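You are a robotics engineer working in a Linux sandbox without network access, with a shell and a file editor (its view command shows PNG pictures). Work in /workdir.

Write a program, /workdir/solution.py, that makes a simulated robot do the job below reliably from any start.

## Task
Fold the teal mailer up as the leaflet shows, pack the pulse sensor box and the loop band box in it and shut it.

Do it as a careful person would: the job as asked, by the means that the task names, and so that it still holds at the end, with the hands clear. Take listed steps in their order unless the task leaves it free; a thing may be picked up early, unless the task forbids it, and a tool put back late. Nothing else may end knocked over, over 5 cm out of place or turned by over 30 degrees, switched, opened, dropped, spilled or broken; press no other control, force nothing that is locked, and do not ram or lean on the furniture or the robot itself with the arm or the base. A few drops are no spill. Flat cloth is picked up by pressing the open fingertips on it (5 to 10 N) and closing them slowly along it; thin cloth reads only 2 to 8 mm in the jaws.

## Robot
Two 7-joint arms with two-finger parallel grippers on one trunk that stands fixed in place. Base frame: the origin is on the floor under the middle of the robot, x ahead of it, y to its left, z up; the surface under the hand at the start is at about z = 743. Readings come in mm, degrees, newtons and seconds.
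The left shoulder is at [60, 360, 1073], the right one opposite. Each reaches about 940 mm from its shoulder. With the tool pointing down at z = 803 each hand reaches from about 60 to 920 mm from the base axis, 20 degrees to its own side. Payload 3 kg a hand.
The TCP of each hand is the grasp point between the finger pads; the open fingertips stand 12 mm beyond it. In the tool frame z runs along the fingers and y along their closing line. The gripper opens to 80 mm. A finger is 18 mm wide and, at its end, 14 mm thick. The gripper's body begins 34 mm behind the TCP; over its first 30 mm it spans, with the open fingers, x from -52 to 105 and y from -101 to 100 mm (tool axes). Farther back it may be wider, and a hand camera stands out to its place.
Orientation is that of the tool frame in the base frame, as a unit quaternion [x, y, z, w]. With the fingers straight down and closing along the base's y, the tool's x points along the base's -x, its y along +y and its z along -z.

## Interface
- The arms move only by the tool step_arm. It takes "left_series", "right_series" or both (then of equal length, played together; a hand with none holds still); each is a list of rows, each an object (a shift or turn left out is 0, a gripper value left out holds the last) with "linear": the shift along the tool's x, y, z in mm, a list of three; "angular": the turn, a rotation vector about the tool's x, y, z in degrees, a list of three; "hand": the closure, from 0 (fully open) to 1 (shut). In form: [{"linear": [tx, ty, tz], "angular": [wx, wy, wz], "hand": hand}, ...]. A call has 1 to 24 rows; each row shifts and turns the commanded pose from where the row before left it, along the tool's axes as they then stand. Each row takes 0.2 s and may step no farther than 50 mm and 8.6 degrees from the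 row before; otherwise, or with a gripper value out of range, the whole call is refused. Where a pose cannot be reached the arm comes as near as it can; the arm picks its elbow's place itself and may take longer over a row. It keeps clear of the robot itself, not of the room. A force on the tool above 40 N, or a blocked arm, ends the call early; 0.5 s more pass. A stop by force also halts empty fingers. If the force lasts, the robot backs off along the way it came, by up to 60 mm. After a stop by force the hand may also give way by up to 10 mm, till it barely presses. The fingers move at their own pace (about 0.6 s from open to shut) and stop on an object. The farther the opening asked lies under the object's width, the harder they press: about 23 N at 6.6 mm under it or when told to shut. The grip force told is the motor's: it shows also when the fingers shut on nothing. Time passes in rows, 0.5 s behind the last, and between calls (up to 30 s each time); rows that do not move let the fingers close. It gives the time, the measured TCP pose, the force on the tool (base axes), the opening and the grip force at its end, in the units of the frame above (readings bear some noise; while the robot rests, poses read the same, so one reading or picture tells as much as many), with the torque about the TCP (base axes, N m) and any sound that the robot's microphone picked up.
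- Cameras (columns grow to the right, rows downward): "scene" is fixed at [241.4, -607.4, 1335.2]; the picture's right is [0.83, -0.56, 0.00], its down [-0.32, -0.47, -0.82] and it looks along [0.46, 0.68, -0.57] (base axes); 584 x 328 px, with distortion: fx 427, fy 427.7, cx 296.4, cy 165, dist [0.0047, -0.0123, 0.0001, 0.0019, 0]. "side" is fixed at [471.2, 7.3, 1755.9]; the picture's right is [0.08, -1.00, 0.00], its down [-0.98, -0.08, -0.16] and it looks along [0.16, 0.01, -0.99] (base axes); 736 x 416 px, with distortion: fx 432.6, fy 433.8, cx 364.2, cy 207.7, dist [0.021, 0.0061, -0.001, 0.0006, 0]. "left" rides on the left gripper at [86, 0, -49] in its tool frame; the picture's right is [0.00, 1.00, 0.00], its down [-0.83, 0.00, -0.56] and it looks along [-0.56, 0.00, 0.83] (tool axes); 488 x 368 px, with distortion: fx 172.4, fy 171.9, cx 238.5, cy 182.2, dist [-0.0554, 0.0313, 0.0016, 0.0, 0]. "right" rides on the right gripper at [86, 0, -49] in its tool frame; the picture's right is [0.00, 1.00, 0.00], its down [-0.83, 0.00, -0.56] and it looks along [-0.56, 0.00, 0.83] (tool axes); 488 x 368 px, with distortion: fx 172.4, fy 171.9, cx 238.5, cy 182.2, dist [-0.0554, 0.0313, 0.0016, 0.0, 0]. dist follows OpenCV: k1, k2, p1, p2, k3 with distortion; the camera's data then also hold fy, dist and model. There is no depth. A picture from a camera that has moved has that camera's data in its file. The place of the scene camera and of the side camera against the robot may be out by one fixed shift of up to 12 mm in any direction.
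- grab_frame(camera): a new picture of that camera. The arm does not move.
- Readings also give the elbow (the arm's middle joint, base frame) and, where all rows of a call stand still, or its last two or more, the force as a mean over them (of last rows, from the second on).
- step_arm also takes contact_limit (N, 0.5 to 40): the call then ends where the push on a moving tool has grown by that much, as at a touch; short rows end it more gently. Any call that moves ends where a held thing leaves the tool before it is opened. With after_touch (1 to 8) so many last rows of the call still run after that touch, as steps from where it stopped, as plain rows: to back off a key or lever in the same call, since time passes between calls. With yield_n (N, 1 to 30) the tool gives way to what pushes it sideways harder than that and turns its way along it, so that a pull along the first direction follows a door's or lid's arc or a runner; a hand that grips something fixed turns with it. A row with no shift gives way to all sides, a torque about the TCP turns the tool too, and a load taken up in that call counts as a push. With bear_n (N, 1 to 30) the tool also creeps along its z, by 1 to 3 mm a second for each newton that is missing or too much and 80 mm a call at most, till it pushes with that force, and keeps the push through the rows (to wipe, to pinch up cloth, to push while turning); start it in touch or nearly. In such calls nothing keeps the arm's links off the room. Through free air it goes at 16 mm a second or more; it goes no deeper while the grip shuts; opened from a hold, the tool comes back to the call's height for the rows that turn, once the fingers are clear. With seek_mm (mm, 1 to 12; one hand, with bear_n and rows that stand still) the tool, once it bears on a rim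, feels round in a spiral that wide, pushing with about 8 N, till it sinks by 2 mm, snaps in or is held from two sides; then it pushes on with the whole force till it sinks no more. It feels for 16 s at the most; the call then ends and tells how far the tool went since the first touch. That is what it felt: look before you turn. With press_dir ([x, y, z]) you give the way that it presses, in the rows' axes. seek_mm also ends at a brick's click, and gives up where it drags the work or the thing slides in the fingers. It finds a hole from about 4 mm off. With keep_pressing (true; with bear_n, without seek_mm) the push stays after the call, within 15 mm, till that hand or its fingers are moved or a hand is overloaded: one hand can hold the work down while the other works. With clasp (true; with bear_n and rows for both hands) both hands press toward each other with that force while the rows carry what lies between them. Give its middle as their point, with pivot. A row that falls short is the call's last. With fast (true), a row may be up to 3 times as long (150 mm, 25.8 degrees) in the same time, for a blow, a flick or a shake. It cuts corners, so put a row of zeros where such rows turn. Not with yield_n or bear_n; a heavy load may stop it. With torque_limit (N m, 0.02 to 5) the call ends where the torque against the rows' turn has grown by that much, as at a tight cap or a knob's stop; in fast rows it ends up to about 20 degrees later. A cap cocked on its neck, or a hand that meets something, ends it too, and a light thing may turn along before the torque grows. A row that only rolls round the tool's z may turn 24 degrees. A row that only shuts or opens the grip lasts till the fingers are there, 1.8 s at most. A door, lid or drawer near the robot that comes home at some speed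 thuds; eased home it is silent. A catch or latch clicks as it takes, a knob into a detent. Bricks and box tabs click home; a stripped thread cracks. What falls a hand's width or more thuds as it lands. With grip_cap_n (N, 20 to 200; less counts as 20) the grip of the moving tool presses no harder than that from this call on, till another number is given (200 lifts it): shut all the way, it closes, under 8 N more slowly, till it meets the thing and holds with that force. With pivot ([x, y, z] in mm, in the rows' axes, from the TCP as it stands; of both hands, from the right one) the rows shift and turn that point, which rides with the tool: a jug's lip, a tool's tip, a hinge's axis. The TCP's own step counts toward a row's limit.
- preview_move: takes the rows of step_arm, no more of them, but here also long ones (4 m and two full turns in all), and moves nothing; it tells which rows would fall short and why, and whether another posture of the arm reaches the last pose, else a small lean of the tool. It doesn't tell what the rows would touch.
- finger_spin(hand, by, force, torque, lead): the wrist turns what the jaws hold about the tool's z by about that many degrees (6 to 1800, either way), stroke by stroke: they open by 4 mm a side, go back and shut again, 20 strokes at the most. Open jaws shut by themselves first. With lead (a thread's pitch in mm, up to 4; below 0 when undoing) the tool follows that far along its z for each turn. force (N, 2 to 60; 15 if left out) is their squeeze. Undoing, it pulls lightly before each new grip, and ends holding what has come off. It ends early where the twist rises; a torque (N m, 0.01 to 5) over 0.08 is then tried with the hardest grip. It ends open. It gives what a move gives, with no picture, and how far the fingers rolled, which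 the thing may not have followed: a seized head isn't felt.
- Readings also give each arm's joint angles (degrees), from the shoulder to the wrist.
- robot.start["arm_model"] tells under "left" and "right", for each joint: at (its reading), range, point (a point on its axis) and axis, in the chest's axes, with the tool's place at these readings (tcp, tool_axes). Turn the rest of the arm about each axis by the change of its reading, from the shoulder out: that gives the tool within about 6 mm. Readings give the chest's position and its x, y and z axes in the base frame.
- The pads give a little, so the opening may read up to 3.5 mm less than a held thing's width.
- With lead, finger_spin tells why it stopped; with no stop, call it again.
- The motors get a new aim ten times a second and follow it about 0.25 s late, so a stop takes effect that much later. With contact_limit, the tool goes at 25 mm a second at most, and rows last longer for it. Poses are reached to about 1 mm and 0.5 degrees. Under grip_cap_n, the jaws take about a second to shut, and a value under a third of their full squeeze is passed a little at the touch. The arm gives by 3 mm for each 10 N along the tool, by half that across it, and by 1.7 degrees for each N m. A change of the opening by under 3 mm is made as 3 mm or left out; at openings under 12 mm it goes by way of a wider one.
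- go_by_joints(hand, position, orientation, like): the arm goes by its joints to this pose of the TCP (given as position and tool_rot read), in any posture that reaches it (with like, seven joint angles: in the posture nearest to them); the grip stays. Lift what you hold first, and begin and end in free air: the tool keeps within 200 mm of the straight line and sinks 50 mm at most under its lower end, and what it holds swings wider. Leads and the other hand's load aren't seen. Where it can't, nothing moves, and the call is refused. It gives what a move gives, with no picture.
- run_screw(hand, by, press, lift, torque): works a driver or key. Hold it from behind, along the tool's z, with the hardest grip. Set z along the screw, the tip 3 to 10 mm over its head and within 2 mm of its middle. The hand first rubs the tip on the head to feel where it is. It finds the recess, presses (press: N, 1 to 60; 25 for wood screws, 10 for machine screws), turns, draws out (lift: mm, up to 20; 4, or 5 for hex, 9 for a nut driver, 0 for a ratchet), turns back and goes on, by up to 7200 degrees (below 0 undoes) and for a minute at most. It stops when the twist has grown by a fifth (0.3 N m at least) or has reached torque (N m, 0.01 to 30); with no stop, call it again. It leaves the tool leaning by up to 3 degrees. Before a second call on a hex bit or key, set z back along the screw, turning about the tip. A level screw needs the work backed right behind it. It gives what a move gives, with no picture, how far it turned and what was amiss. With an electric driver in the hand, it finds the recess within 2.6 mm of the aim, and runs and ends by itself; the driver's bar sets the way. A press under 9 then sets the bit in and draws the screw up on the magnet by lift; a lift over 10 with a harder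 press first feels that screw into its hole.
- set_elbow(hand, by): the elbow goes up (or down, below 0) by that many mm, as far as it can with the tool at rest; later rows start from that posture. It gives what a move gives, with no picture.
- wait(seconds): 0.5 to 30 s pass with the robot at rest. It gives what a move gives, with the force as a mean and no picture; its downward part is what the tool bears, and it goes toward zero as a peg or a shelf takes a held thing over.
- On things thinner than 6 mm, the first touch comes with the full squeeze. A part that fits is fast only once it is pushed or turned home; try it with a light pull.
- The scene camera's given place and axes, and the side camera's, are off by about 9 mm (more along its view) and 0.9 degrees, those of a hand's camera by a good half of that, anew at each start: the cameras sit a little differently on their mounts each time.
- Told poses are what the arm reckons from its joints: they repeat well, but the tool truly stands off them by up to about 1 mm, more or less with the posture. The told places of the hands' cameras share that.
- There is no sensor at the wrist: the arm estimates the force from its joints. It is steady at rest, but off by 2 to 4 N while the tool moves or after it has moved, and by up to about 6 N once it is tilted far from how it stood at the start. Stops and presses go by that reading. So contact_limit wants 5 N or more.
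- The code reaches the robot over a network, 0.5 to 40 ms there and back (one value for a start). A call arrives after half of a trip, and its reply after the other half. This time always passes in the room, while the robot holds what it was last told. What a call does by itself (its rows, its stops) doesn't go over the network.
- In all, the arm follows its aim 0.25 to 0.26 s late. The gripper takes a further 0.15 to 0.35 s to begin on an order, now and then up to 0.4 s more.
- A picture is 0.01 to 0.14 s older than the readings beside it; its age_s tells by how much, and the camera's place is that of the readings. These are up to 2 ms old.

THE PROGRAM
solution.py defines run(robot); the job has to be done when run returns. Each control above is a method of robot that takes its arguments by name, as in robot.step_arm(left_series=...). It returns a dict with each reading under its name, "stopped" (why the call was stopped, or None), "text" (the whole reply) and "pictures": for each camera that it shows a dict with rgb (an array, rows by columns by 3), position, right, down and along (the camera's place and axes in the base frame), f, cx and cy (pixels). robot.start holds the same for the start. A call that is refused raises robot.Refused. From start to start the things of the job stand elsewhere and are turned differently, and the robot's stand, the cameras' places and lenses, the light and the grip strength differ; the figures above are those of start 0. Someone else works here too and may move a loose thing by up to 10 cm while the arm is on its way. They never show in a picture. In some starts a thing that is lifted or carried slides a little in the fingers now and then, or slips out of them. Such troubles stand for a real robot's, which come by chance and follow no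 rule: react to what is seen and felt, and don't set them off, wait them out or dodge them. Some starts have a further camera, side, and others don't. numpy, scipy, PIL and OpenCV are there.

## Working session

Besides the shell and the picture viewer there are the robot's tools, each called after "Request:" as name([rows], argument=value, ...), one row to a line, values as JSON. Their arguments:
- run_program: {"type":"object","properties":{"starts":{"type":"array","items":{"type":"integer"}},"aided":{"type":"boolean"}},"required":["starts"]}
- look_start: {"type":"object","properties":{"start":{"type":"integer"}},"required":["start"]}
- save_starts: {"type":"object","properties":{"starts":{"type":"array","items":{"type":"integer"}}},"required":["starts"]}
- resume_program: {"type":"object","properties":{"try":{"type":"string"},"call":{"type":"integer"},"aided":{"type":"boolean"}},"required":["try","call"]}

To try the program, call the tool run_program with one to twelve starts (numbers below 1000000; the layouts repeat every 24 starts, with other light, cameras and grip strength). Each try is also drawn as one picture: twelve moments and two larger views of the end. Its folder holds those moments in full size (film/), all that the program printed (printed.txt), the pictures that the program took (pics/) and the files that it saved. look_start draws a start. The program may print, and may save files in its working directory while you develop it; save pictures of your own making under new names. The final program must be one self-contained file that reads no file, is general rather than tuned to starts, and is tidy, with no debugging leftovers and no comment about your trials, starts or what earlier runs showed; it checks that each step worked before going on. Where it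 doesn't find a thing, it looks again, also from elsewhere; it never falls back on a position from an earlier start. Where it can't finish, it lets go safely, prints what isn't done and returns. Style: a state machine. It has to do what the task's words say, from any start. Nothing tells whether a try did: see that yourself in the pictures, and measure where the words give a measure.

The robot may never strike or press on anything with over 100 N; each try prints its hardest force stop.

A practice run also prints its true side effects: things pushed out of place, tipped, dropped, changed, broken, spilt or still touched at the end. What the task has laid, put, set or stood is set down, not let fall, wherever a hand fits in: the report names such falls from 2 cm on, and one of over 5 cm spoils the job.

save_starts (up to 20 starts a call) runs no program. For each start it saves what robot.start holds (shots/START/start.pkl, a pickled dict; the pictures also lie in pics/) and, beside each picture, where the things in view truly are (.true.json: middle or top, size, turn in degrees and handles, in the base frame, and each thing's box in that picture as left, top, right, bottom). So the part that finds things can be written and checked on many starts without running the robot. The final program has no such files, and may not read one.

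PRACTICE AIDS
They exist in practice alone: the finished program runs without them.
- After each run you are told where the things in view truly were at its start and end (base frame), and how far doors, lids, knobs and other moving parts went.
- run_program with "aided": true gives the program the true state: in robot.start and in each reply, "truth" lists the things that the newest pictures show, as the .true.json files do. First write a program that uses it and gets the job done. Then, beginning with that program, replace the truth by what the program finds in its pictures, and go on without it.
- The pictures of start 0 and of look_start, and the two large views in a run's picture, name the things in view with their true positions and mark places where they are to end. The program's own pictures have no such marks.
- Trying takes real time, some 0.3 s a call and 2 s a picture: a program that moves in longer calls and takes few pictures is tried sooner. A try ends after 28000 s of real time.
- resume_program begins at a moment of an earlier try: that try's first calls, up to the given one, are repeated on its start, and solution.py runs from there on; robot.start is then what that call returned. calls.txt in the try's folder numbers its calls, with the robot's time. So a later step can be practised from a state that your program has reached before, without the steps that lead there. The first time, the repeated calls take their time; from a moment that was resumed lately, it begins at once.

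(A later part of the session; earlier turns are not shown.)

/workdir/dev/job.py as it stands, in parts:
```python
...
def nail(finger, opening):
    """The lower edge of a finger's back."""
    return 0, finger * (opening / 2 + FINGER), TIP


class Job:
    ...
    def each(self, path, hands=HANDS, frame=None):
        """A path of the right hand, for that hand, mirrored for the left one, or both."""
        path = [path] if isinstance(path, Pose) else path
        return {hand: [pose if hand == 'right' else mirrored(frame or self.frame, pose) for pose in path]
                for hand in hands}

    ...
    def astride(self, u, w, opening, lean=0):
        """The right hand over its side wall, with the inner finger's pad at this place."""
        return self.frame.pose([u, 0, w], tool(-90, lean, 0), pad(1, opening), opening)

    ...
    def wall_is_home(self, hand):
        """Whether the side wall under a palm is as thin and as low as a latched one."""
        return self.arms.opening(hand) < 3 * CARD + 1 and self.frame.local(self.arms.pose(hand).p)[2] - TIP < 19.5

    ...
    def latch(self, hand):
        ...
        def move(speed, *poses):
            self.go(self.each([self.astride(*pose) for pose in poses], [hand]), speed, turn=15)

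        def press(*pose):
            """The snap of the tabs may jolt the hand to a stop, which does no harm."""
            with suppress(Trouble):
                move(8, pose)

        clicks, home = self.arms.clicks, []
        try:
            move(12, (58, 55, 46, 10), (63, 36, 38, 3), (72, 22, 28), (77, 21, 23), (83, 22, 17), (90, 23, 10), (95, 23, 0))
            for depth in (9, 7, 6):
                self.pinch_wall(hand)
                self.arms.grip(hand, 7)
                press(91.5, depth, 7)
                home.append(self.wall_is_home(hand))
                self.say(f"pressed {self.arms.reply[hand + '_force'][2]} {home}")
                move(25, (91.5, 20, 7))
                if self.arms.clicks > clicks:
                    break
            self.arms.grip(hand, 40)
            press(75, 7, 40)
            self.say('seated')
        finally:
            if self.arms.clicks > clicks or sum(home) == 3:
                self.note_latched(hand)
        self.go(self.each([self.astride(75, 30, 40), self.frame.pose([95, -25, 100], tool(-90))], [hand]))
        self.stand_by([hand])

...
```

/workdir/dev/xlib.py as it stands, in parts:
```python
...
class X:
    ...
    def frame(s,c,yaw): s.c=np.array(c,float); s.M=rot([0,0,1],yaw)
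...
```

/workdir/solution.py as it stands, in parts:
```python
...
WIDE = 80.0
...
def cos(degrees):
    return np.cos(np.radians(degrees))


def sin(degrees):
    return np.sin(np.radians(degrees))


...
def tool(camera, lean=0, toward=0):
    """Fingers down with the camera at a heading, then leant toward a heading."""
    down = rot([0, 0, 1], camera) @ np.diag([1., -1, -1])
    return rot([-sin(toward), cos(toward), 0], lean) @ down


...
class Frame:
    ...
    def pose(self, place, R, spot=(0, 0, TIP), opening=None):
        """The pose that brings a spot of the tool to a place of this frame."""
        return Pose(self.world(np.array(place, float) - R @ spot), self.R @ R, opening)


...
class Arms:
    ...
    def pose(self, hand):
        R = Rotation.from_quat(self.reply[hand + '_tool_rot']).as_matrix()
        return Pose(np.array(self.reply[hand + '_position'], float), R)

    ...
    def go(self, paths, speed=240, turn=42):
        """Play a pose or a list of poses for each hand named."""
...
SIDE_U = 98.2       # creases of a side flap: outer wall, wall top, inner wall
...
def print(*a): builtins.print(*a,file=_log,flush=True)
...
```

```bash
cd /workdir; dev/mk final && cat dev/model.py dev/eyes.py; awk 'length>125 {print FILENAME": "FNR": "length}' solution.py; grep -n "say\|robot\.T\|truth\|open(" solution.py; python3 -m pyflakes solution.py 2>&1 | head
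```

```text
CARD = 3.0
WALL_V = 56.4       # creases of the front and back walls
LID_V = 117.8
TUCK_V = 227.4
END_V = 282.0
EAR_U = 95.0
WING_U = 87.0
SIDE_U = 98.2       # creases of a side flap: outer wall, wall top, inner wall
TOP_U = 159.3
INNER_U = 166.2
END_U = 225.0

BOXES = {'pulse sensor box': (80, 50, 18), 'loop band box': (90, 48, 17)}
BERTHS = {'pulse sensor box': -35, 'loop band box': 35}     # u of their places in the mailer
EARS = (' front ear', ' back ear')

Box = namedtuple('Box', 'frame size misfit')
Panel = namedtuple('Panel', 'parent crease outward outline')


def cut_blank():
    """The flat blank; each panel follows the one that it hangs on."""
    def box(u0, u1, v0, v1):
        return [(u0, v0), (u1, v0), (u1, v1), (u0, v1)]

    def add(name, parent, crease, outward, outline, side=1):
        mirror = np.array([side, 1.])
        panels[name] = Panel(parent, np.append(crease * mirror, CARD / 2),
                             np.append(outward * mirror, 0), outline * mirror)

    panels = {}
    corner = [(81.5, TUCK_V)] + [(61.5 + 20 * cos(a), END_V - 20 + 20 * sin(a)) for a in (0, 30, 60, 90)]
    ear = np.array([(EAR_U, 59.5), (146.5, 59.5), (146.5, 99.5), (121, 114.5), (EAR_U, 114.5)])
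    wing = [(WING_U, 119), (102, 125.5), (117, 137), (128.5, 151), (138, 167), (138, 202.5), (WING_U, 220)]
    inner = [(INNER_U, -53), (END_U, -51), (END_U, 51), (INNER_U, 53)]
    add('floor', None, (0, 0), (0, 0), box(-SIDE_U, SIDE_U, -WALL_V, WALL_V))
    add('front wall', 'floor', (0, -WALL_V), (0, -1), box(-EAR_U, EAR_U, -117.3, -WALL_V))
    add('back wall', 'floor', (0, WALL_V), (0, 1), box(-EAR_U, EAR_U, WALL_V, LID_V))
    add('lid', 'back wall', (0, LID_V), (0, 1), box(-WING_U, WING_U, LID_V, TUCK_V))
    add('tuck flap', 'lid', (0, TUCK_V), (0, 1), corner + [(-u, v) for u, v in corner[::-1]])
    for name, side in SIDE.items():
        add(name + ' front ear', 'front wall', (EAR_U, 0), (1, 0), ear * (1, -1), side)
        add(name + ' back ear', 'back wall', (EAR_U, 0), (1, 0), ear, side)
        add(name + ' lid wing', 'lid', (WING_U, 0), (1, 0), wing, side)
        add(name + ' outer wall', 'floor', (SIDE_U, 0), (1, 0), box(SIDE_U, TOP_U, -WALL_V, WALL_V), side)
        add(name + ' wall top', name + ' outer wall', (TOP_U, 0), (1, 0), box(TOP_U, INNER_U, -53, 53), side)
        add(name + ' inner wall', name + ' wall top', (INNER_U, 0), (1, 0), inner, side)
    return panels


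PANELS = cut_blank()
CREASES = list(PANELS)[1:]


def fold(angles):
    """For each panel, the turn and shift that take it from the flat blank to its place."""
    places = {None: (np.eye(3), np.zeros(3))}
    for name, panel in PANELS.items():
        R, t = places[panel.parent]
        turn = rot([panel.outward[1], -panel.outward[0], 0], angles.get(name, 0))
        places[name] = R @ turn, t + R @ (panel.crease - turn @ panel.crease)
    return places


def place_on(name, angles, point):
    """Where a point of the flat blank lies when the creases have these angles."""
    R, t = fold(angles)[name]
    return R @ point + t


class View:
    """A picture of a hand's camera. The mount, which all pictures of that camera share, tells by
    how much the camera is shifted and turned from its told place."""

    def __init__(self, picture, hand, opening, mount):
        self.rgb = np.asarray(picture['rgb'], np.float32)
        self.position = np.array(picture['position'], float)
        self.axes = np.array([picture[key] for key in ('right', 'down', 'along')], float)
        self.focus = np.array([picture['f'], picture.get('fy', picture['f'])])
        self.centre = np.array([picture['cx'], picture['cy']])
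        self.dist = picture.get('dist', np.zeros(5))
        self.mount = mount
        self.clear = self.beside_hand(hand, opening)
        self.tint = self.rgb[..., 1] - self.rgb[..., 0]
        red, green, blue = np.moveaxis(np.log(cv2.GaussianBlur(self.rgb, (0, 0), 0.6) + 4), -1, 0)
        self.redness, self.yellowness = red - green, green - blue
        self.teal = np.where(closed(-self.redness) > 0.35, 1, -1).astype(np.float32) * self.clear
        # A cut edge in front of other card shows as a thin line that is not teal.
        self.seams = (1 - np.maximum(self.tint, 0) / np.maximum(closed(self.tint), 1) - 0.08) * (self.teal > 0)

    def beside_hand(self, hand, opening):
        """1 for the pixels that the hand itself does not cover."""
        xy = (np.indices(self.rgb.shape[1::-1]).T - self.centre) / self.focus
        rays = (xy @ self.axes[:2] + self.axes[2]) @ hand.R
        eye = (self.position - hand.p) @ hand.R
        _, y, z = np.moveaxis(eye + rays * (10 - eye[0]) / np.minimum(rays[..., :1], -1e-3), -1, 0)
        finger = (z < TIP + 5) & (abs(y) > 0.38 * opening - 2) & (abs(y) < opening / 2 + 26 - z / 2)
        return 1 - (finger | (z < -29)).astype(np.float32)

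    def pixels(self, points):
        d = ((points - self.position) @ self.axes.T - self.mount[:3]) @ rot(self.mount[3:], 1)
        depth = np.maximum(d[..., 2], 1e-3)
        x, y = d[..., 0] / depth, d[..., 1] / depth
        k1, k2, p1, p2, k3 = self.dist
        r2 = np.minimum(x * x + y * y, 3.5)
        gain = 1 + r2 * (k1 + r2 * (k2 + r2 * k3))
        bent = np.stack([x * gain + 2 * p1 * x * y + p2 * (r2 + 2 * x * x),
                         y * gain + 2 * p2 * x * y + p1 * (r2 + 2 * y * y)], -1)
        return np.clip(bent, -9, 9) * self.focus + self.centre

    def sample(self, image, points):
        return pick(image, self.pixels(points))


def pick(image, pixels):
    return cv2.remap(image, pixels.astype(np.float32), None, cv2.INTER_LINEAR)


def closed(image):
    return cv2.morphologyEx(image, cv2.MORPH_CLOSE, np.ones((5, 5)))


def unit(vectors):
    return vectors / (np.linalg.norm(vectors, axis=-1, keepdims=True) + 1e-9)


def within(panel, points):
    """Which points of the flat blank lie on a panel."""
    sides = np.roll(panel.outline, 1, 0) - panel.outline
    normals = sides[:, ::-1] * (1, -1)
    beyond = points[..., :2] @ normals.T > (panel.outline * normals).sum(1)
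    return beyond.all(-1) | ~beyond.any(-1)


def edge_marks():
    """Points along the panels' cut edges and creases: panel number, place, outward direction, whether on a crease."""
    marks = []
    for k, panel in enumerate(PANELS.values()):
        for a, b in zip(panel.outline, np.roll(panel.outline, 1, 0)):
            outward = unit((b - a)[::-1] * (1, -1))
            outward *= np.sign(outward @ (a - panel.outline.mean(0)))
            for p in np.linspace(a, b, 2 + int(np.linalg.norm(b - a) / MARK_STEP))[1:-1]:
                beyond = [name for name, other in PANELS.items() if within(other, p + outward)]
                if beyond in ([], [panel.parent]):
                    marks.append((k, (*p, CARD / 2), (*outward, 0), bool(beyond)))
    return [np.array(column) for column in zip(*marks)]


MARK_STEP = 5
MARKS = edge_marks()


class Mailer:
    """The mailer at some place and with some angles of its creases, to be compared with pictures."""

    def __init__(self, frame, angles):
        self.frame, self.angles = frame, angles
        places = fold(angles)
        self.R = np.array([frame.R @ places[name][0] for name in PANELS])
        self.t = frame.world([places[name][1] for name in PANELS])

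    def bent(self, angles):
        return Mailer(self.frame, {**self.angles, **angles})

    def world(self, panels, points):
        return np.einsum('nij,nj->ni', self.R[panels], points) + self.t[panels]

    def visible_edges(self, view):
        """The marks that a camera sees, with their pixels and their outward directions in the picture."""
        panels, points, outward, crease = MARKS
        eyes = np.einsum('kji,kj->ki', self.R, view.position - self.t)
        sight, along = eyes[panels] - points, np.cross(outward, (0, 0, 1))
        rim = unit(np.cross(along, sight))
        points = points + CARD / 2 * np.where(crease[:, None], rim * np.sign((rim * outward).sum(1))[:, None],
                                              np.sign(sight) * (0, 0, 1))
        world = self.world(panels, points)
        facing = dict(zip(PANELS, eyes[:, 2] > CARD / 2))
        seen = ~crease | np.array([facing[name] != facing.get(PANELS[name].parent) for name in PANELS])[panels]
        for k, panel in enumerate(PANELS.values()):
            local = (world - self.t[k]) @ self.R[k]
            part = ([[0.2], [CARD - 0.2]] - local[:, 2]) / (eyes[k, 2] - local[:, 2])
            covers = (part > 0.003) & (part < 1) & within(panel, local + part[..., None] * (eyes[k] - local))
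            seen &= ~covers.any(0) | (panels == k)
        pixels, ahead, aside = (view.pixels(self.world(panels, points + d)) for d in (0, along, outward))
        normals = unit((ahead - pixels)[:, ::-1] * (1, -1))
        normals *= np.sign((normals * (aside - pixels)).sum(1))[:, None]
        seen &= pick(view.clear, pixels + np.multiply.outer((-4, 0, 4), normals)).min(0) == 1
        return seen, points[seen], pixels[seen], normals[seen]

    def match_edges(self, view, reach):
        """For the visible marks: where within reach the teal ends most sharply, and how sharply (0 to 1)."""
        marks, points, pixels, normals = self.visible_edges(view)
        panels = MARKS[0][marks]
        if not len(panels):
            return panels, points, pixels, normals, np.zeros(0)
        offsets = np.arange(-2 * reach - 1, 2 * reach + 1.1, 0.25)
        across, along = offsets[:, None] * normals[:, None], normals[:, ::-1] * (1, -1)
        profiles = sum(pick(view.tint, (pixels + k * along)[:, None] + across) for k in (-1, 0, 1)) / 3
        drops = profiles[:, :-6] - profiles[:, 6:]
        peaks = (drops[:, 1:-1] >= drops[:, :-2]) & (drops[:, 1:-1] >= drops[:, 2:])
        sharp = peaks * np.clip(2 * drops[:, 1:-1] / np.maximum(profiles[:, 1:-7], 30) - 0.15, 0, 1)
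        sharp *= (profiles[:, :-8] > 12) * np.exp(-(offsets[4:-4] / reach) ** 2 / 2)
        return panels, points, pixels + offsets[4:-4][sharp.argmax(1), None] * normals, normals, sharp.max(1)

    def silhouette(self, view):
        mask = np.zeros(view.teal.shape, np.uint8)
        for R, t, panel in zip(self.R, self.t, PANELS.values()):
            corners = view.pixels(panel.outline @ R[:, :2].T + t + R[:, 2] * CARD / 2)
            cv2.fillConvexPoly(mask, np.round(corners * 16).astype(np.int32), 1, shift=4)
        return mask > 0

    def seams(self, view):
        """The pixels near which the cut edges that face a camera lie."""
        marks = self.visible_edges(view)[0]
        panels, points, outward, crease = (column[marks] for column in MARKS)
        world = self.world(panels, points)
        shown = ~crease & ((unit(view.position - world) * (self.world(panels, points + outward) - world)).sum(1) > 0.1)
        mask = np.zeros(view.teal.shape, np.uint8)
        places = np.round(view.pixels(world[shown])[:, ::-1]).astype(int)
        mask[tuple(np.clip(places, 0, np.array(mask.shape) - 1).T)] = 1
        return cv2.dilate(mask, None) > 0

    def score(self, views):
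        """How well the pictures bear this shape out."""
        return sum(view.teal[self.silhouette(view)].sum() + 4 * view.seams[self.seams(view)].sum() for view in views)

    def agreement(self, views):
        """The share of the visible edges that the pictures show in their places."""
        sharp = np.concatenate([self.match_edges(view, 1)[-1] for view in views])
        return (sharp > 0.3).sum() / max(len(sharp), 100)

    def sought(self, views, reach, turn):
        """The same shape at the place nearby where it covers the most teal."""
        panels, points, outward, _ = (column[::3] for column in MARKS)
        body = self.frame.local(self.world(panels, points - outward * np.resize((2, 6, 12, 24), (len(panels), 1))))
        frame = self.frame
        for reach, stride, turn, notch in ((reach, 16, turn, 8), (16, 4, 8, 2)):
            shifts = np.mgrid[-reach:reach + 1:stride, -reach:reach + 1:stride, 0:1].reshape(3, -1).T
            options = []
            for twist in range(-turn, turn + 1, notch):
                points = Frame(*frame.origin, frame.yaw + twist).world(body) + shifts[:, None]
                gain = sum(view.sample(view.teal, points).mean(1) for view in views)
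                gain -= 3e-4 * (np.linalg.norm(shifts, axis=1) + 2 * abs(twist))
                options.append((gain.max(), *(frame.origin + shifts[gain.argmax()]), wrap(frame.yaw + twist)))
            frame = Frame(*max(options)[1:])
        return Mailer(frame, self.angles)

    def refined(self, views, reaches, creases=(), mounts=()):
        """The shape nearby whose edges fit the pictures best. The creases and mounts given are adjusted too."""
        start = np.concatenate([self.frame.origin, [self.frame.yaw], [self.angles[name] for name in creases], *mounts])
        play = np.array([20, 20, 10 * bool(mounts), 10] + [3] * len(creases) + [5, 5, 5, .6, .6, .6] * len(mounts))
        free = np.diag(play)[play > 0]

        def shape(change):
            place, angles, *shifts = np.split(start + change @ free, [4, 4 + len(creases), 10 + len(creases)])
            for mount, shift in zip(mounts, shifts):
                mount[:] = shift
            return Mailer(Frame(*place), {**self.angles, **dict(zip(creases, angles))})

        def misfit(change):
            mailer = shape(change)
            return np.concatenate([((view.pixels(mailer.world(panels, points)) - found) * normals).sum(1)
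                                   for view, (panels, points, found, normals, _) in zip(views, matches)])

        change, nudges = np.zeros(len(free)), np.eye(len(free))
        for reach in reaches:
            matches = [shape(change).match_edges(view, reach) for view in views]
            miss = misfit(change)
            slopes = np.array([misfit(change + 0.01 * nudge) - miss for nudge in nudges]) / 0.01
            weights = np.concatenate([match[-1] for match in matches]) ** 2 / (reach ** 2 + 4 * miss ** 2)
            change -= np.linalg.solve(slopes * weights @ slopes.T + nudges, slopes * weights @ miss + change)
        return shape(change)

    def followed(self, views, meant, loose):
        """The mailer as the pictures show it after a step that was meant to bring some creases to given angles."""
        def best(options):
            return max(options, key=lambda option: option.score(views))

        options = []
        for guess in [self.bent(meant), self][:1 + bool(meant)]:
            mailer = best(start.refined(views, (8, 6, 4, 3, 2), {'back wall'} & {*loose})
                          for start in (guess, guess.sought(views, 112, 40)))
            for name in meant:
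                low, high = sorted((self.angles[name], meant[name]))
                mailer = best([mailer] + [mailer.bent({name: angle}) for angle in np.arange(low - 10, high + 9, 4)])
            options.append(mailer.refined(views, (3, 2, 1.5, 1, 1), loose))
        return best(options)


def table_edge(views, z):
    """The table's front edge as its x at y = 0 and its slope."""
    xs, ys = np.arange(300, 900, 2.), np.arange(-500, 501, 5.)
    grid = np.stack(np.broadcast_arrays(xs[:, None], ys, z), -1)
    votes = 0
    for view in views:
        top = cv2.GaussianBlur(view.sample(view.rgb, grid), (0, 0), 1)
        r, g, b = np.moveaxis(np.log(top + 4), -1, 0)
        warm = (r - b > 0.15) & (r > 4)
        ref = [np.median(c[150:][warm[150:]]) for c in (r - g, g - b, g)]
        table = (abs(r - g - ref[0]) < .08) & (abs(g - b - ref[1]) < .1) & (abs(g - ref[2]) < .35)
        off = ~table & (g - r < .25) & (view.sample(view.clear, grid) == 1)
        votes = votes + (np.roll(table, -2, 0) & np.roll(table, -6, 0) & np.roll(off, 2, 0) & np.roll(off, 6, 0))
    votes = cv2.GaussianBlur(votes.astype(np.float32), (0, 0), 1)
    return max((votes[np.round((x + k * ys - 300) / 2).astype(int), np.arange(len(ys))].sum(), x, k)
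               for x in range(380, 640) for k in np.arange(-.15, .15, .005))[1:]


def table_end(views, frame, side):
    """The y at which the table ends at the dark gap before a side wall; the frame lies square to its front edge."""
    us = side * np.arange(440, 701, 2.)
    grid = frame.world(np.stack(np.broadcast_arrays(us, np.arange(-60, 200, 5.)[:, None], 0), -1))
    drops = np.zeros(len(us))
    for view in views:
        light = np.log(view.sample(view.rgb, grid).sum(-1) + 12)
        clear = view.sample(view.clear, grid) == 1
        drop = (light[:, :-6] - light[:, 6:]) * (clear[:, :-6] & clear[:, 6:])
        drops[3:-3] = np.maximum(drops[3:-3], np.percentile(drop, 35, axis=0))
    return frame.world([us[drops.argmax() if drops.max() > 0.07 else -1], 0, 0])[1]


def box_colour(view, name):
    """The pixels that have the colour of a box: dark red for the pulse sensor, orange for the loop band."""
    redness, yellowness = (hue - np.median(hue[(view.teal < 0) & (view.yellowness > 0)])
                           for hue in (view.redness, view.yellowness))
    return ((redness > 0.3) & (view.rgb[..., 0] > 30) & ((yellowness > 0.15) == (name == 'loop band box'))) * view.clear


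def box_outline(view, name):
    """The pixels round a box with its white label, or None if the picture does not show it."""
    coloured = box_colour(view, name).astype(np.uint8)
    count, labels, stats, _ = cv2.connectedComponentsWithStats(cv2.morphologyEx(coloured, cv2.MORPH_OPEN, None))
    if count < 2 or stats[1:, cv2.CC_STAT_AREA].max() < 30:
        return None
    patch = labels == 1 + stats[1:, cv2.CC_STAT_AREA].argmax()
    radius = cv2.minEnclosingCircle(cv2.findNonZero(patch.astype(np.uint8)))[1]
    away = cv2.distanceTransform((~patch).astype(np.uint8), cv2.DIST_L2, 3) / radius
    blue = cv2.GaussianBlur(view.rgb[..., 2], (0, 0), 0.7)
    white = (blue > 1.25 * np.percentile(blue[(away > 1) & (away < 1.8)], 70)) & (view.teal < 0)
    _, labels = cv2.connectedComponents(closed((coloured | white) & (away < 1.1)))
    return cv2.convexHull(cv2.findNonZero((labels == labels[patch][0]).astype(np.uint8)))[:, 0]


def fit_box(view, name, z):
    """A box that lies at this height, flat or on its long side, or None."""
    def misfit(place, corners):
        return (view.pixels(Frame(*place[:2], z, place[2]).world(corners)) @ directions).max(0) - extents

    outline = box_outline(view, name)
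    if outline is None:
        return None
    directions = np.array([(cos(a), sin(a)) for a in range(0, 360, 10)]).T
    extents = (outline @ directions).max(0) + 0.5
    ray = (outline.mean(0) - view.centre) / view.focus @ view.axes[:2] + view.axes[2]
    if ray[2] > -0.2:
        return None
    x, y, _ = view.position + ray * (z + 10 - view.position[2]) / ray[2]
    length, width, height = BOXES[name]
    boxes = []
    for size, doubt in (((length, width, height), 1), ((length, height, width), 2)):
        corners = (np.indices((2, 2, 2)).reshape(3, -1).T - (0.5, 0.5, 0)) * size
        for yaw in (0, 60, 120):
            fit = least_squares(misfit, (x, y, yaw), args=(corners,), loss='soft_l1', max_nfev=25)
            boxes.append(Box(Frame(*fit.x[:2], z, wrap(fit.x[2], 180)), size,
                             doubt * abs(fit.fun).mean() / np.ptp(outline, axis=0).max()))
    return min(boxes, key=lambda box: box.misfit)


solution.py: 1113: 127
python3.13: No module named pyflakes
```

```bash
cd /workdir && python3 - <<'E'
s=open('dev/job.py').read()
a=s.index("        try:\n            move(12, (58, 55")
b=s.index("        self.go(self.each([self.astride(75, 30, 40)")
blk=s[a:b]
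new=''.join(l[4:] for l in blk.splitlines(True) if l.strip() not in('try:','finally:'))
s=s[:a]+new+s[b:]
s=s.replace("clicks, home = self.arms.clicks, []","clicks, home = self.arms.clicks, True").replace("home.append(self.wall_is_home(hand))","home &= self.wall_is_home(hand)").replace("or sum(home) == 3:","or home:")
open('dev/job.py','w').write(s)
E
dev/mk final; sed -n '/def wall_is_home/,/# Packing/p' solution.py; awk 'length>125 {print FNR": "length}' solution.py; wc -l solution.py
```

```text
    def wall_is_home(self, hand):
        """Whether the side wall under a palm is as thin and as low as a latched one."""
        return self.arms.opening(hand) < 3 * CARD + 1 and self.frame.local(self.arms.pose(hand).p)[2] - TIP < 19.5

    def pinch_wall(self, hand):
        """Pinch a side wall shut. While its tabs jam on the floor, rock the hand so that it lifts the inner wall."""
        self.arms.grip(hand, 0)
        self.arms.wait(1)
        for _ in range(6):
            gap = self.arms.opening(hand)
            if gap < 3 * CARD + 1:
                break
            for lean, opening in ((0, gap - 1), (-8, gap - 1), (-8, 0), (0, 0)):
                self.go(self.each(self.frame.pose([95, 0, 23], tool(-90, lean, 0), opening=opening), [hand]), turn=10)

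    def latch(self, hand):
        """Pinch an inner wall upright and press the wall down with the palm, till its tabs click into their slots."""
        def move(speed, *poses):
            self.go(self.each([self.astride(*pose) for pose in poses], [hand]), speed, turn=15)

        def press(*pose):
            """The snap of the tabs may jolt the hand to a stop, which does no harm."""
            with suppress(Trouble):
                move(8, pose)

        clicks, home = self.arms.clicks, True
        move(12, (58, 55, 46, 10), (63, 36, 38, 3), (72, 22, 28), (77, 21, 23), (83, 22, 17), (90, 23, 10), (95, 23, 0))
        for depth in (9, 7, 6):
            self.pinch_wall(hand)
            self.arms.grip(hand, 7)
            press(91.5, depth, 7)
            home &= self.wall_is_home(hand)
            move(25, (91.5, 20, 7))
            if self.arms.clicks > clicks:
                break
        self.arms.grip(hand, 40)
        press(75, 7, 40)
        if self.arms.clicks > clicks or home:
            self.note_latched(hand)
        self.go(self.each([self.astride(75, 30, 40), self.frame.pose([95, -25, 100], tool(-90))], [hand]))
        self.stand_by([hand])

    # Packing and shutting
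1113: 127
1395 solution.py
```

```bash
cd /workdir && sed -n 1110,1114p solution.py
```

```text
        """Stand the outer walls up and roll the inner walls over the ears."""
        def upright(angle, out=0):
            r = END_U - SIDE_U
            return self.frame.pose([SIDE_U + 3 + r * cos(angle) + out, 0, r * sin(angle) - 14], tool(-90), nail(1, WIDE), WIDE)
```

```bash
cd /workdir && dev/rep job.py <<'E'
            return self.frame.pose([SIDE_U + 3 + r * cos(angle) + out, 0, r * sin(angle) - 14], tool(-90), nail(1, WIDE), WIDE)
=====
            return self.frame.pose([SIDE_U + 3 + r * cos(angle) + out, 0, r * sin(angle) - 14],
                                   tool(-90), nail(1, WIDE), WIDE)
E
dev/mk final && cp -r dev bak/dev_081 && cp solution.py bak/dev_081/ && md5sum solution.py && python3 - <<'E'
import ast,re
src=open('/workdir/solution.py').read(); t=ast.parse(src)
names=[n.name for n in ast.walk(t) if isinstance(n,(ast.FunctionDef,ast.ClassDef))]+[x.id for n in t.body if isinstance(n,ast.Assign) for x in n.targets if isinstance(x,ast.Name)]
print('unused',[n for n in set(names) if len(re.findall(r'\b'+n+r'\b',src))<2])
E
```

```text
e905856bdb81512a5a60531e8362c893  solution.py
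unused ['run']
```

Request:
run_program(starts=[212,213,214,215,216,217,218,219,220,221,222,223])

```text
start 212: the program ran to its end; ended at 965 s after 422 calls; force stops 0; side effects: none; picture: runs/081_start212/film.png
truly, at the start (base frame, mm): teal mailer middle [670.0, -267.0, 749.0], turned 49.0 degrees; pulse sensor box middle [869.0, 203.0, 757.0], turned -118.0 degrees; teal mailer inside top [667.0, -264.0, 751.0], turned 49.0 degrees; loop band box middle [705.0, -504.0, 756.0], turned 58.0 degrees; teal mailer right lid wing middle [612.0, -70.0, 749.0], turned to 0.0 degrees (shut 90.0, open 0.0); teal mailer left inner wall middle [540.0, -414.0, 749.0], turned to 0.0 degrees (shut 90.0, open 0.0); teal mailer left wall top middle [562.0, -389.0, 749.0], turned to 0.0 degrees (shut 90.0, open 0.0); teal mailer left outer wall middle [584.0, -363.0, 749.0], turned to -0.0 degrees (shut 90.0, open 0.0); teal mailer left back ear middle [526.0, -300.0, 749.0], turned to 0.0 degrees (shut 90.0, open 0.0); teal mailer left front ear middle [654.0, -413.0, 749.0], turned to -0.0 degrees (shut 90.0, open 0.0); teal mailer right back ear middle [685.0, -120.0, 749.0], turned to 0.0 degrees (shut 90.0, open 0.0); teal mailer left lid wing middle [467.0, -234.0, 749.0], turned to 0.0 degrees (shut 90.0, open 0.0); teal mailer tuck flap middle [479.0, -98.0, 749.0], turned to -0.0 degrees (shut 90.0, open 0.0); teal mailer lid middle [540.0, -152.0, 749.0], turned to -0.0 degrees (shut 90.0, open 0.0); teal mailer right inner wall middle [800.0, -120.0, 749.0], turned to 0.0 degrees (shut 90.0, open 0.0); teal mailer back wall middle [604.0, -209.0, 749.0], turned to -0.0 degrees (shut 90.0, open 0.0)
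truly, at the end (base frame, mm): teal mailer middle [580.0, -72.0, 749.0], turned -94.0 degrees; pulse sensor box middle [587.0, -39.0, 760.0], turned 176.0 degrees; teal mailer inside top [584.0, -73.0, 751.0], turned -94.0 degrees; loop band box middle [583.0, -108.0, 759.0], turned -4.0 degrees; teal mailer right wall top middle [572.0, -167.0, 810.0], turned to 87.2 degrees (shut 90.0, open 0.0); teal mailer right front ear middle [541.0, -165.0, 779.0], turned to 89.5 degrees (shut 90.0, open 0.0); teal mailer left wall top middle [587.0, 22.0, 810.0], turned to 87.8 degrees (shut 90.0, open 0.0); teal mailer left front ear middle [556.0, 25.0, 779.0], turned to 89.5 degrees (shut 90.0, open 0.0); teal mailer right outer wall middle [572.0, -171.0, 780.0], turned to 89.6 degrees (shut 90.0, open 0.0); teal mailer right inner wall middle [573.0, -164.0, 781.0], turned to 92.1 degrees (shut 90.0, open 0.0); teal mailer right lid wing middle [574.0, -155.0, 786.0], turned to 100.9 degrees (shut 90.0, open 0.0); teal mailer left outer wall middle [588.0, 26.0, 780.0], turned to 89.5 degrees (shut 90.0, open 0.0); teal mailer left inner wall middle [587.0, 19.0, 780.0], turned to 91.5 degrees (shut 90.0, open 0.0); teal mailer left lid wing middle [587.0, 10.0, 786.0], turned to 100.5 degrees (shut 90.0, open 0.0); teal mailer right back ear middle [603.0, -170.0, 778.0], turned to 89.5 degrees (shut 90.0, open 0.0); teal mailer left back ear middle [618.0, 20.0, 778.0], turned to 89.5 degrees (shut 90.0, open 0.0)
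truly, parts that move: teal mailer right lid wing turns from 90 (shut) to 0 (open) degrees: 0 at the start, 0 to 169.6 on the way, 100.9 at the end; teal mailer left inner wall turns from 90 (shut) to 0 (open) degrees: 0 at the start, 0 to 106.3 on the way, 91.5 at the end; teal mailer left wall top turns from 90 (shut) to 0 (open) degrees: 0 at the start, -0.2 to 89.9 on the way, 87.8 at the end; teal mailer left outer wall turns from 90 (shut) to 0 (open) degrees: -0 at the start, -2.1 to 90.4 on the way, 89.5 at the end; teal mailer left back ear turns from 90 (shut) to 0 (open) degrees: 0 at the start, -41 to 142.4 on the way, 89.5 at the end; teal mailer left front ear turns from 90 (shut) to 0 (open) degrees: -0 at the start, -44.7 to 143.1 on the way, 89.5 at the end; teal mailer right back ear turns from 90 (shut) to 0 (open) degrees: 0 at the start, -41 to 143.3 on the way, 89.5 at the end; teal mailer left lid wing turns from 90 (shut) to 0 (open) degrees: 0 at the start, 0 to 169.4 on the way, 100.5 at the end
Trouble with packing the boxes: the loop band box is not in the hand
The mailer is folded, packed and shut.

start 213: the program ran to its end; ended at 861 s after 355 calls; force stops 0; side effects: none; picture: runs/081_start213/film.png
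truly, at the start (base frame, mm): teal mailer middle [649.0, 62.0, 736.0], turned -28.0 degrees; pulse sensor box middle [794.0, 453.0, 743.0], turned 66.0 degrees; teal mailer inside top [651.0, 65.0, 737.0], turned -28.0 degrees; loop band box middle [638.0, -261.0, 743.0], turned -108.0 degrees; teal mailer left inner wall middle [476.0, 154.0, 736.0], turned to -0.0 degrees (shut 90.0, open 0.0); teal mailer left wall top middle [505.0, 138.0, 736.0], turned to -0.0 degrees (shut 90.0, open 0.0); teal mailer left back ear middle [583.0, 194.0, 736.0], turned to 0.0 degrees (shut 90.0, open 0.0); teal mailer left outer wall middle [535.0, 122.0, 736.0], turned to -0.0 degrees (shut 90.0, open 0.0); teal mailer left lid wing middle [634.0, 266.0, 736.0], turned to 0.0 degrees (shut 90.0, open 0.0); teal mailer left front ear middle [503.0, 42.0, 736.0], turned to -0.0 degrees (shut 90.0, open 0.0); teal mailer back wall middle [690.0, 139.0, 736.0], turned to -0.0 degrees (shut 90.0, open 0.0); teal mailer lid middle [730.0, 214.0, 736.0], turned to -0.0 degrees (shut 90.0, open 0.0); teal mailer right front ear middle [714.0, -70.0, 736.0], turned to -0.0 degrees (shut 90.0, open 0.0); teal mailer front wall middle [608.0, -15.0, 736.0], turned to 0.0 degrees (shut 90.0, open 0.0); teal mailer tuck flap middle [769.0, 286.0, 736.0], turned to -0.0 degrees (shut 90.0, open 0.0); teal mailer right outer wall middle [763.0, 1.0, 736.0], turned to -0.0 degrees (shut 90.0, open 0.0)
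truly, at the end (base frame, mm): teal mailer middle [592.0, -7.0, 736.0], turned -87.0 degrees; pulse sensor box middle [594.0, 29.0, 746.0], turned 3.0 degrees; teal mailer inside top [596.0, -7.0, 737.0], turned -87.0 degrees; loop band box middle [598.0, -41.0, 746.0], turned -177.0 degrees; teal mailer left wall top middle [587.0, 88.0, 797.0], turned to 87.9 degrees (shut 90.0, open 0.0); teal mailer right wall top middle [596.0, -103.0, 797.0], turned to 87.6 degrees (shut 90.0, open 0.0); teal mailer right front ear middle [564.0, -104.0, 765.0], turned to 89.5 degrees (shut 90.0, open 0.0); teal mailer left front ear middle [556.0, 86.0, 765.0], turned to 89.5 degrees (shut 90.0, open 0.0); teal mailer left outer wall middle [587.0, 91.0, 767.0], turned to 89.5 degrees (shut 90.0, open 0.0); teal mailer right outer wall middle [596.0, -106.0, 767.0], turned to 89.5 degrees (shut 90.0, open 0.0); teal mailer left inner wall middle [588.0, 84.0, 767.0], turned to 91.4 degrees (shut 90.0, open 0.0); teal mailer right inner wall middle [596.0, -99.0, 767.0], turned to 91.7 degrees (shut 90.0, open 0.0); teal mailer left lid wing middle [589.0, 76.0, 773.0], turned to 100.0 degrees (shut 90.0, open 0.0); teal mailer right lid wing middle [597.0, -90.0, 773.0], turned to 101.2 degrees (shut 90.0, open 0.0); teal mailer left back ear middle [618.0, 89.0, 765.0], turned to 89.5 degrees (shut 90.0, open 0.0); teal mailer right back ear middle [627.0, -101.0, 765.0], turned to 89.5 degrees (shut 90.0, open 0.0)
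truly, parts that move: teal mailer left inner wall turns from 90 (shut) to 0 (open) degrees: -0 at the start, -0 to 108.6 on the way, 91.4 at the end; teal mailer left wall top turns from 90 (shut) to 0 (open) degrees: -0 at the start, -0.2 to 89.9 on the way, 87.9 at the end; teal mailer left back ear turns from 90 (shut) to 0 (open) degrees: 0 at the start, -44 to 140.1 on the way, 89.5 at the end; teal mailer left outer wall turns from 90 (shut) to 0 (open) degrees: -0 at the start, -2.1 to 90.4 on the way, 89.5 at the end; teal mailer left lid wing turns from 90 (shut) to 0 (open) degrees: 0 at the start, 0 to 172 on the way, 100 at the end; teal mailer left front ear turns from 90 (shut) to 0 (open) degrees: -0 at the start, -42.9 to 145 on the way, 89.5 at the end; teal mailer back wall turns from 90 (shut) to 0 (open) degrees: -0 at the start, -0.4 to 151.9 on the way, 90.9 at the end; teal mailer lid turns from 90 (shut) to 0 (open) degrees: -0 at the start, -2.2 to 91.5 on the way, 91.5 at the end
The mailer is folded, packed and shut.

start 214: the program ran to its end; ended at 230 s after 180 calls; force stops 0; side effects: none; picture: runs/081_start214/film.png
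truly, at the start (base frame, mm): teal mailer middle [773.0, 54.0, 751.0], turned -61.0 degrees; pulse sensor box middle [821.0, 321.0, 759.0], turned 117.0 degrees; teal mailer inside top [776.0, 56.0, 753.0], turned -61.0 degrees; loop band box middle [739.0, -363.0, 758.0], turned 117.0 degrees; teal mailer left inner wall middle [677.0, 225.0, 751.0], turned to 0.0 degrees (shut 90.0, open 0.0); teal mailer left front ear middle [640.0, 116.0, 751.0], turned to -0.0 degrees (shut 90.0, open 0.0); teal mailer left wall top middle [693.0, 196.0, 751.0], turned to 0.0 degrees (shut 90.0, open 0.0); teal mailer left outer wall middle [710.0, 166.0, 751.0], turned to -0.0 degrees (shut 90.0, open 0.0); teal mailer left back ear middle [789.0, 200.0, 751.0], turned to 0.0 degrees (shut 90.0, open 0.0); teal mailer front wall middle [697.0, 11.0, 751.0], turned to 0.0 degrees (shut 90.0, open 0.0); teal mailer right front ear middle [757.0, -93.0, 751.0], turned to -0.0 degrees (shut 90.0, open 0.0); teal mailer back wall middle [849.0, 97.0, 751.0], turned to -0.0 degrees (shut 90.0, open 0.0); teal mailer left lid wing middle [870.0, 234.0, 751.0], turned to 0.0 degrees (shut 90.0, open 0.0); teal mailer right inner wall middle [869.0, -117.0, 751.0], turned to 0.0 degrees (shut 90.0, open 0.0); teal mailer right wall top middle [853.0, -88.0, 751.0], turned to 0.0 degrees (shut 90.0, open 0.0); teal mailer right outer wall middle [836.0, -58.0, 751.0], turned to -0.0 degrees (shut 90.0, open 0.0)
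truly, at the end (base frame, mm): teal mailer middle [773.0, 54.0, 751.0], turned -61.0 degrees; pulse sensor box middle [776.0, 451.0, 759.0], turned 117.0 degrees; teal mailer inside top [776.0, 56.0, 753.0], turned -61.0 degrees; loop band box middle [694.0, -455.0, 758.0], turned 117.0 degrees; teal mailer right inner wall middle [869.0, -117.0, 751.0], turned to 0.0 degrees (shut 90.0, open 0.0); teal mailer left inner wall middle [677.0, 225.0, 751.0], turned to 0.0 degrees (shut 90.0, open 0.0); teal mailer right wall top middle [853.0, -88.0, 751.0], turned to 0.0 degrees (shut 90.0, open 0.0); teal mailer left wall top middle [693.0, 196.0, 751.0], turned to 0.0 degrees (shut 90.0, open 0.0); teal mailer right front ear middle [757.0, -93.0, 751.0], turned to -0.0 degrees (shut 90.0, open 0.0); teal mailer right outer wall middle [836.0, -58.0, 751.0], turned to -0.0 degrees (shut 90.0, open 0.0); teal mailer left outer wall middle [710.0, 166.0, 751.0], turned to -0.0 degrees (shut 90.0, open 0.0); teal mailer left back ear middle [789.0, 200.0, 751.0], turned to 0.0 degrees (shut 90.0, open 0.0); teal mailer left front ear middle [640.0, 116.0, 751.0], turned to -0.0 degrees (shut 90.0, open 0.0); teal mailer right back ear middle [906.0, -8.0, 751.0], turned to 0.0 degrees (shut 90.0, open 0.0); teal mailer left lid wing middle [870.0, 234.0, 751.0], turned to 0.0 degrees (shut 90.0, open 0.0); teal mailer front wall middle [697.0, 11.0, 751.0], turned to 0.0 degrees (shut 90.0, open 0.0)
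truly, parts that move: teal mailer left inner wall turns from 90 (shut) to 0 (open) degrees: 0 at the start, 0 to 0 on the way, 0 at the end; teal mailer left front ear turns from 90 (shut) to 0 (open) degrees: -0 at the start, -0 to -0 on the way, -0 at the end; teal mailer left wall top turns from 90 (shut) to 0 (open) degrees: 0 at the start, 0 to 0 on the way, 0 at the end; teal mailer left outer wall turns from 90 (shut) to 0 (open) degrees: -0 at the start, -0 to -0 on the way, -0 at the end; teal mailer left back ear turns from 90 (shut) to 0 (open) degrees: 0 at the start, 0 to 0 on the way, 0 at the end; teal mailer front wall turns from 90 (shut) to 0 (open) degrees: 0 at the start, 0 to 0 on the way, 0 at the end; teal mailer right front ear turns from 90 (shut) to 0 (open) degrees: -0 at the start, -0 to -0 on the way, -0 at the end; teal mailer back wall turns from 90 (shut) to 0 (open) degrees: -0 at the start, -0 to -0 on the way, -0 at the end
Trouble with laying the blank square: a move ended early: out of reach
Trouble with laying the blank square: a move ended early: out of reach
Trouble with laying the blank square: a move ended early: out of reach
Trouble with laying the blank square: a move ended early: out of reach
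Trouble with laying the blank square: a move ended early: out of reach
Trouble with laying the blank square: a move ended early: out of reach
Trouble with laying the blank square: a move ended early: out of reach
Trouble with laying the blank square: a move ended early: out of reach
Trouble with laying the blank square: a move ended early: out of reach
Trouble with laying the blank square: a move ended early: out of reach
Trouble with laying the blank square: a move ended early: out of reach
Trouble with laying the blank square: a move ended early: out of reach
Trouble with laying the blank square: a move ended early: out of reach
Trouble with laying the blank square: a move ended early: out of reach
Trouble with laying the blank square: a move ended early: out of reach
Trouble with laying the blank square: a move ended early: out of reach
Not done: laying the blank square; raising the back wall; raising the front wall; standing the front wall up; standing the back wall up; bending the ears; folding the ears in; raising the sides; rolling the sides in; packing the boxes; folding the lid's wings; shutting the lid

start 215: the program ran to its end; ended at 857 s after 367 calls; force stops 0; side effects: none; picture: runs/081_start215/film.png
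truly, at the start (base frame, mm): teal mailer middle [631.0, 112.0, 737.0], turned -48.0 degrees; pulse sensor box middle [721.0, 504.0, 745.0], turned -132.0 degrees; teal mailer inside top [634.0, 114.0, 739.0], turned -48.0 degrees; loop band box middle [712.0, -240.0, 744.0], turned 19.0 degrees; teal mailer right front ear middle [649.0, -35.0, 737.0], turned to -0.0 degrees (shut 90.0, open 0.0); teal mailer right wall top middle [741.0, -9.0, 737.0], turned to 0.0 degrees (shut 90.0, open 0.0); teal mailer right inner wall middle [763.0, -33.0, 737.0], turned to 0.0 degrees (shut 90.0, open 0.0); teal mailer right outer wall middle [718.0, 16.0, 737.0], turned to -0.0 degrees (shut 90.0, open 0.0); teal mailer front wall middle [567.0, 53.0, 737.0], turned to 0.0 degrees (shut 90.0, open 0.0); teal mailer right back ear middle [775.0, 81.0, 737.0], turned to 0.0 degrees (shut 90.0, open 0.0); teal mailer back wall middle [696.0, 170.0, 737.0], turned to -0.0 degrees (shut 90.0, open 0.0); teal mailer left front ear middle [487.0, 143.0, 737.0], turned to -0.0 degrees (shut 90.0, open 0.0)
truly, at the end (base frame, mm): teal mailer middle [539.0, -33.0, 737.0], turned -91.0 degrees; pulse sensor box middle [544.0, 3.0, 748.0], turned 180.0 degrees; teal mailer inside top [543.0, -33.0, 739.0], turned -91.0 degrees; loop band box middle [544.0, -68.0, 747.0], turned -1.0 degrees; teal mailer right wall top middle [538.0, -128.0, 798.0], turned to 88.4 degrees (shut 90.0, open 0.0); teal mailer left wall top middle [541.0, 62.0, 798.0], turned to 88.3 degrees (shut 90.0, open 0.0); teal mailer left front ear middle [509.0, 63.0, 767.0], turned to 89.5 degrees (shut 90.0, open 0.0); teal mailer right outer wall middle [538.0, -132.0, 768.0], turned to 89.5 degrees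 (shut 90.0, open 0.0); teal mailer left outer wall middle [541.0, 66.0, 768.0], turned to 89.5 degrees (shut 90.0, open 0.0); teal mailer right inner wall middle [538.0, -124.0, 768.0], turned to 91.0 degrees (shut 90.0, open 0.0); teal mailer left inner wall middle [541.0, 58.0, 768.0], turned to 91.1 degrees (shut 90.0, open 0.0); teal mailer right lid wing middle [539.0, -115.0, 774.0], turned to 102.5 degrees (shut 90.0, open 0.0); teal mailer left lid wing middle [542.0, 50.0, 774.0], turned to 101.3 degrees (shut 90.0, open 0.0); teal mailer right back ear middle [569.0, -129.0, 766.0], turned to 89.5 degrees (shut 90.0, open 0.0); teal mailer left back ear middle [572.0, 62.0, 766.0], turned to 89.5 degrees (shut 90.0, open 0.0); teal mailer front wall middle [482.0, -32.0, 767.0], turned to 89.3 degrees (shut 90.0, open 0.0)
truly, parts that move: teal mailer right front ear turns from 90 (shut) to 0 (open) degrees: -0 at the start, -52.5 to 142.3 on the way, 89.5 at the end; teal mailer right wall top turns from 90 (shut) to 0 (open) degrees: 0 at the start, -0.2 to 89.7 on the way, 88.4 at the end; teal mailer right inner wall turns from 90 (shut) to 0 (open) degrees: 0 at the start, 0 to 108.6 on the way, 91 at the end; teal mailer right outer wall turns from 90 (shut) to 0 (open) degrees: -0 at the start, -2.1 to 90.4 on the way, 89.5 at the end; teal mailer front wall turns from 90 (shut) to 0 (open) degrees: 0 at the start, -5.4 to 154.5 on the way, 89.3 at the end; teal mailer right back ear turns from 90 (shut) to 0 (open) degrees: 0 at the start, -39.5 to 142.3 on the way, 89.5 at the end; teal mailer back wall turns from 90 (shut) to 0 (open) degrees: -0 at the start, -1.9 to 150.7 on the way, 90.9 at the end; teal mailer left front ear turns from 90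 (shut) to 0 (open) degrees: -0 at the start, -52.5 to 144.9 on the way, 89.5 at the end
The mailer is folded, packed and shut.

start 216: the program ran to its end; ended at 829 s after 348 calls; force stops 0; side effects: none; picture: runs/081_start216/film.png
truly, at the start (base frame, mm): teal mailer middle [568.0, 10.0, 744.0], turned -70.0 degrees; pulse sensor box middle [747.0, 370.0, 752.0], turned -172.0 degrees; teal mailer inside top [572.0, 12.0, 746.0], turned -70.0 degrees; loop band box middle [621.0, -292.0, 751.0], turned -76.0 degrees; teal mailer right front ear middle [527.0, -131.0, 744.0], turned to -0.0 degrees (shut 90.0, open 0.0); teal mailer left inner wall middle [502.0, 195.0, 744.0], turned to 0.0 degrees (shut 90.0, open 0.0); teal mailer left back ear middle [609.0, 152.0, 744.0], turned to 0.0 degrees (shut 90.0, open 0.0); teal mailer left wall top middle [514.0, 164.0, 744.0], turned to 0.0 degrees (shut 90.0, open 0.0); teal mailer right wall top middle [622.0, -143.0, 744.0], turned to 0.0 degrees (shut 90.0, open 0.0); teal mailer right outer wall middle [611.0, -111.0, 744.0], turned to -0.0 degrees (shut 90.0, open 0.0); teal mailer right inner wall middle [633.0, -174.0, 744.0], turned to 0.0 degrees (shut 90.0, open 0.0); teal mailer front wall middle [486.0, -18.0, 744.0], turned to 0.0 degrees (shut 90.0, open 0.0); teal mailer left outer wall middle [525.0, 132.0, 744.0], turned to -0.0 degrees (shut 90.0, open 0.0); teal mailer left lid wing middle [695.0, 171.0, 744.0], turned to 0.0 degrees (shut 90.0, open 0.0); teal mailer left front ear middle [447.0, 95.0, 744.0], turned to -0.0 degrees (shut 90.0, open 0.0); teal mailer right back ear middle [689.0, -74.0, 744.0], turned to 0.0 degrees (shut 90.0, open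 0.0)
truly, at the end (base frame, mm): teal mailer middle [537.0, -73.0, 744.0], turned -90.0 degrees; pulse sensor box middle [541.0, -38.0, 755.0], turned 179.0 degrees; teal mailer inside top [541.0, -73.0, 746.0], turned -90.0 degrees; loop band box middle [541.0, -109.0, 754.0], turned 0.0 degrees; teal mailer right wall top middle [536.0, -168.0, 805.0], turned to 90.1 degrees (shut 90.0, open 0.0); teal mailer left wall top middle [537.0, 22.0, 805.0], turned to 88.2 degrees (shut 90.0, open 0.0); teal mailer right front ear middle [504.0, -168.0, 774.0], turned to 89.5 degrees (shut 90.0, open 0.0); teal mailer left front ear middle [505.0, 22.0, 774.0], turned to 89.5 degrees (shut 90.0, open 0.0); teal mailer right outer wall middle [536.0, -171.0, 775.0], turned to 89.5 degrees (shut 90.0, open 0.0); teal mailer left outer wall middle [537.0, 26.0, 775.0], turned to 89.5 degrees (shut 90.0, open 0.0); teal mailer right inner wall middle [536.0, -164.0, 775.0], turned to 89.3 degrees (shut 90.0, open 0.0); teal mailer left inner wall middle [537.0, 19.0, 775.0], turned to 91.2 degrees (shut 90.0, open 0.0); teal mailer right lid wing middle [537.0, -155.0, 781.0], turned to 102.6 degrees (shut 90.0, open 0.0); teal mailer left lid wing middle [538.0, 9.0, 781.0], turned to 102.0 degrees (shut 90.0, open 0.0); teal mailer right back ear middle [567.0, -168.0, 773.0], turned to 89.5 degrees (shut 90.0, open 0.0); teal mailer left back ear middle [568.0, 22.0, 773.0], turned to 89.5 degrees (shut 90.0, open 0.0)
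truly, parts that move: teal mailer right front ear turns from 90 (shut) to 0 (open) degrees: -0 at the start, -48.9 to 142.1 on the way, 89.5 at the end; teal mailer left inner wall turns from 90 (shut) to 0 (open) degrees: 0 at the start, 0 to 111 on the way, 91.2 at the end; teal mailer left back ear turns from 90 (shut) to 0 (open) degrees: 0 at the start, -42.3 to 143.1 on the way, 89.5 at the end; teal mailer left wall top turns from 90 (shut) to 0 (open) degrees: 0 at the start, -0.2 to 91.2 on the way, 88.2 at the end; teal mailer right wall top turns from 90 (shut) to 0 (open) degrees: 0 at the start, -0.2 to 91.4 on the way, 90.1 at the end; teal mailer right outer wall turns from 90 (shut) to 0 (open) degrees: -0 at the start, -2.1 to 90.4 on the way, 89.5 at the end; teal mailer right inner wall turns from 90 (shut) to 0 (open) degrees: 0 at the start, 0 to 110.4 on the way, 89.3 at the end; teal mailer front wall turns from 90 (shut) to 0 (open) degrees: 0 at the start, -4.4 to 153.5 on the way, 89.3 at the end
The mailer is folded, packed and shut.

start 217: the program ran to its end; ended at 875 s after 377 calls; force stops 0; side effects: none; picture: runs/081_start217/film.png
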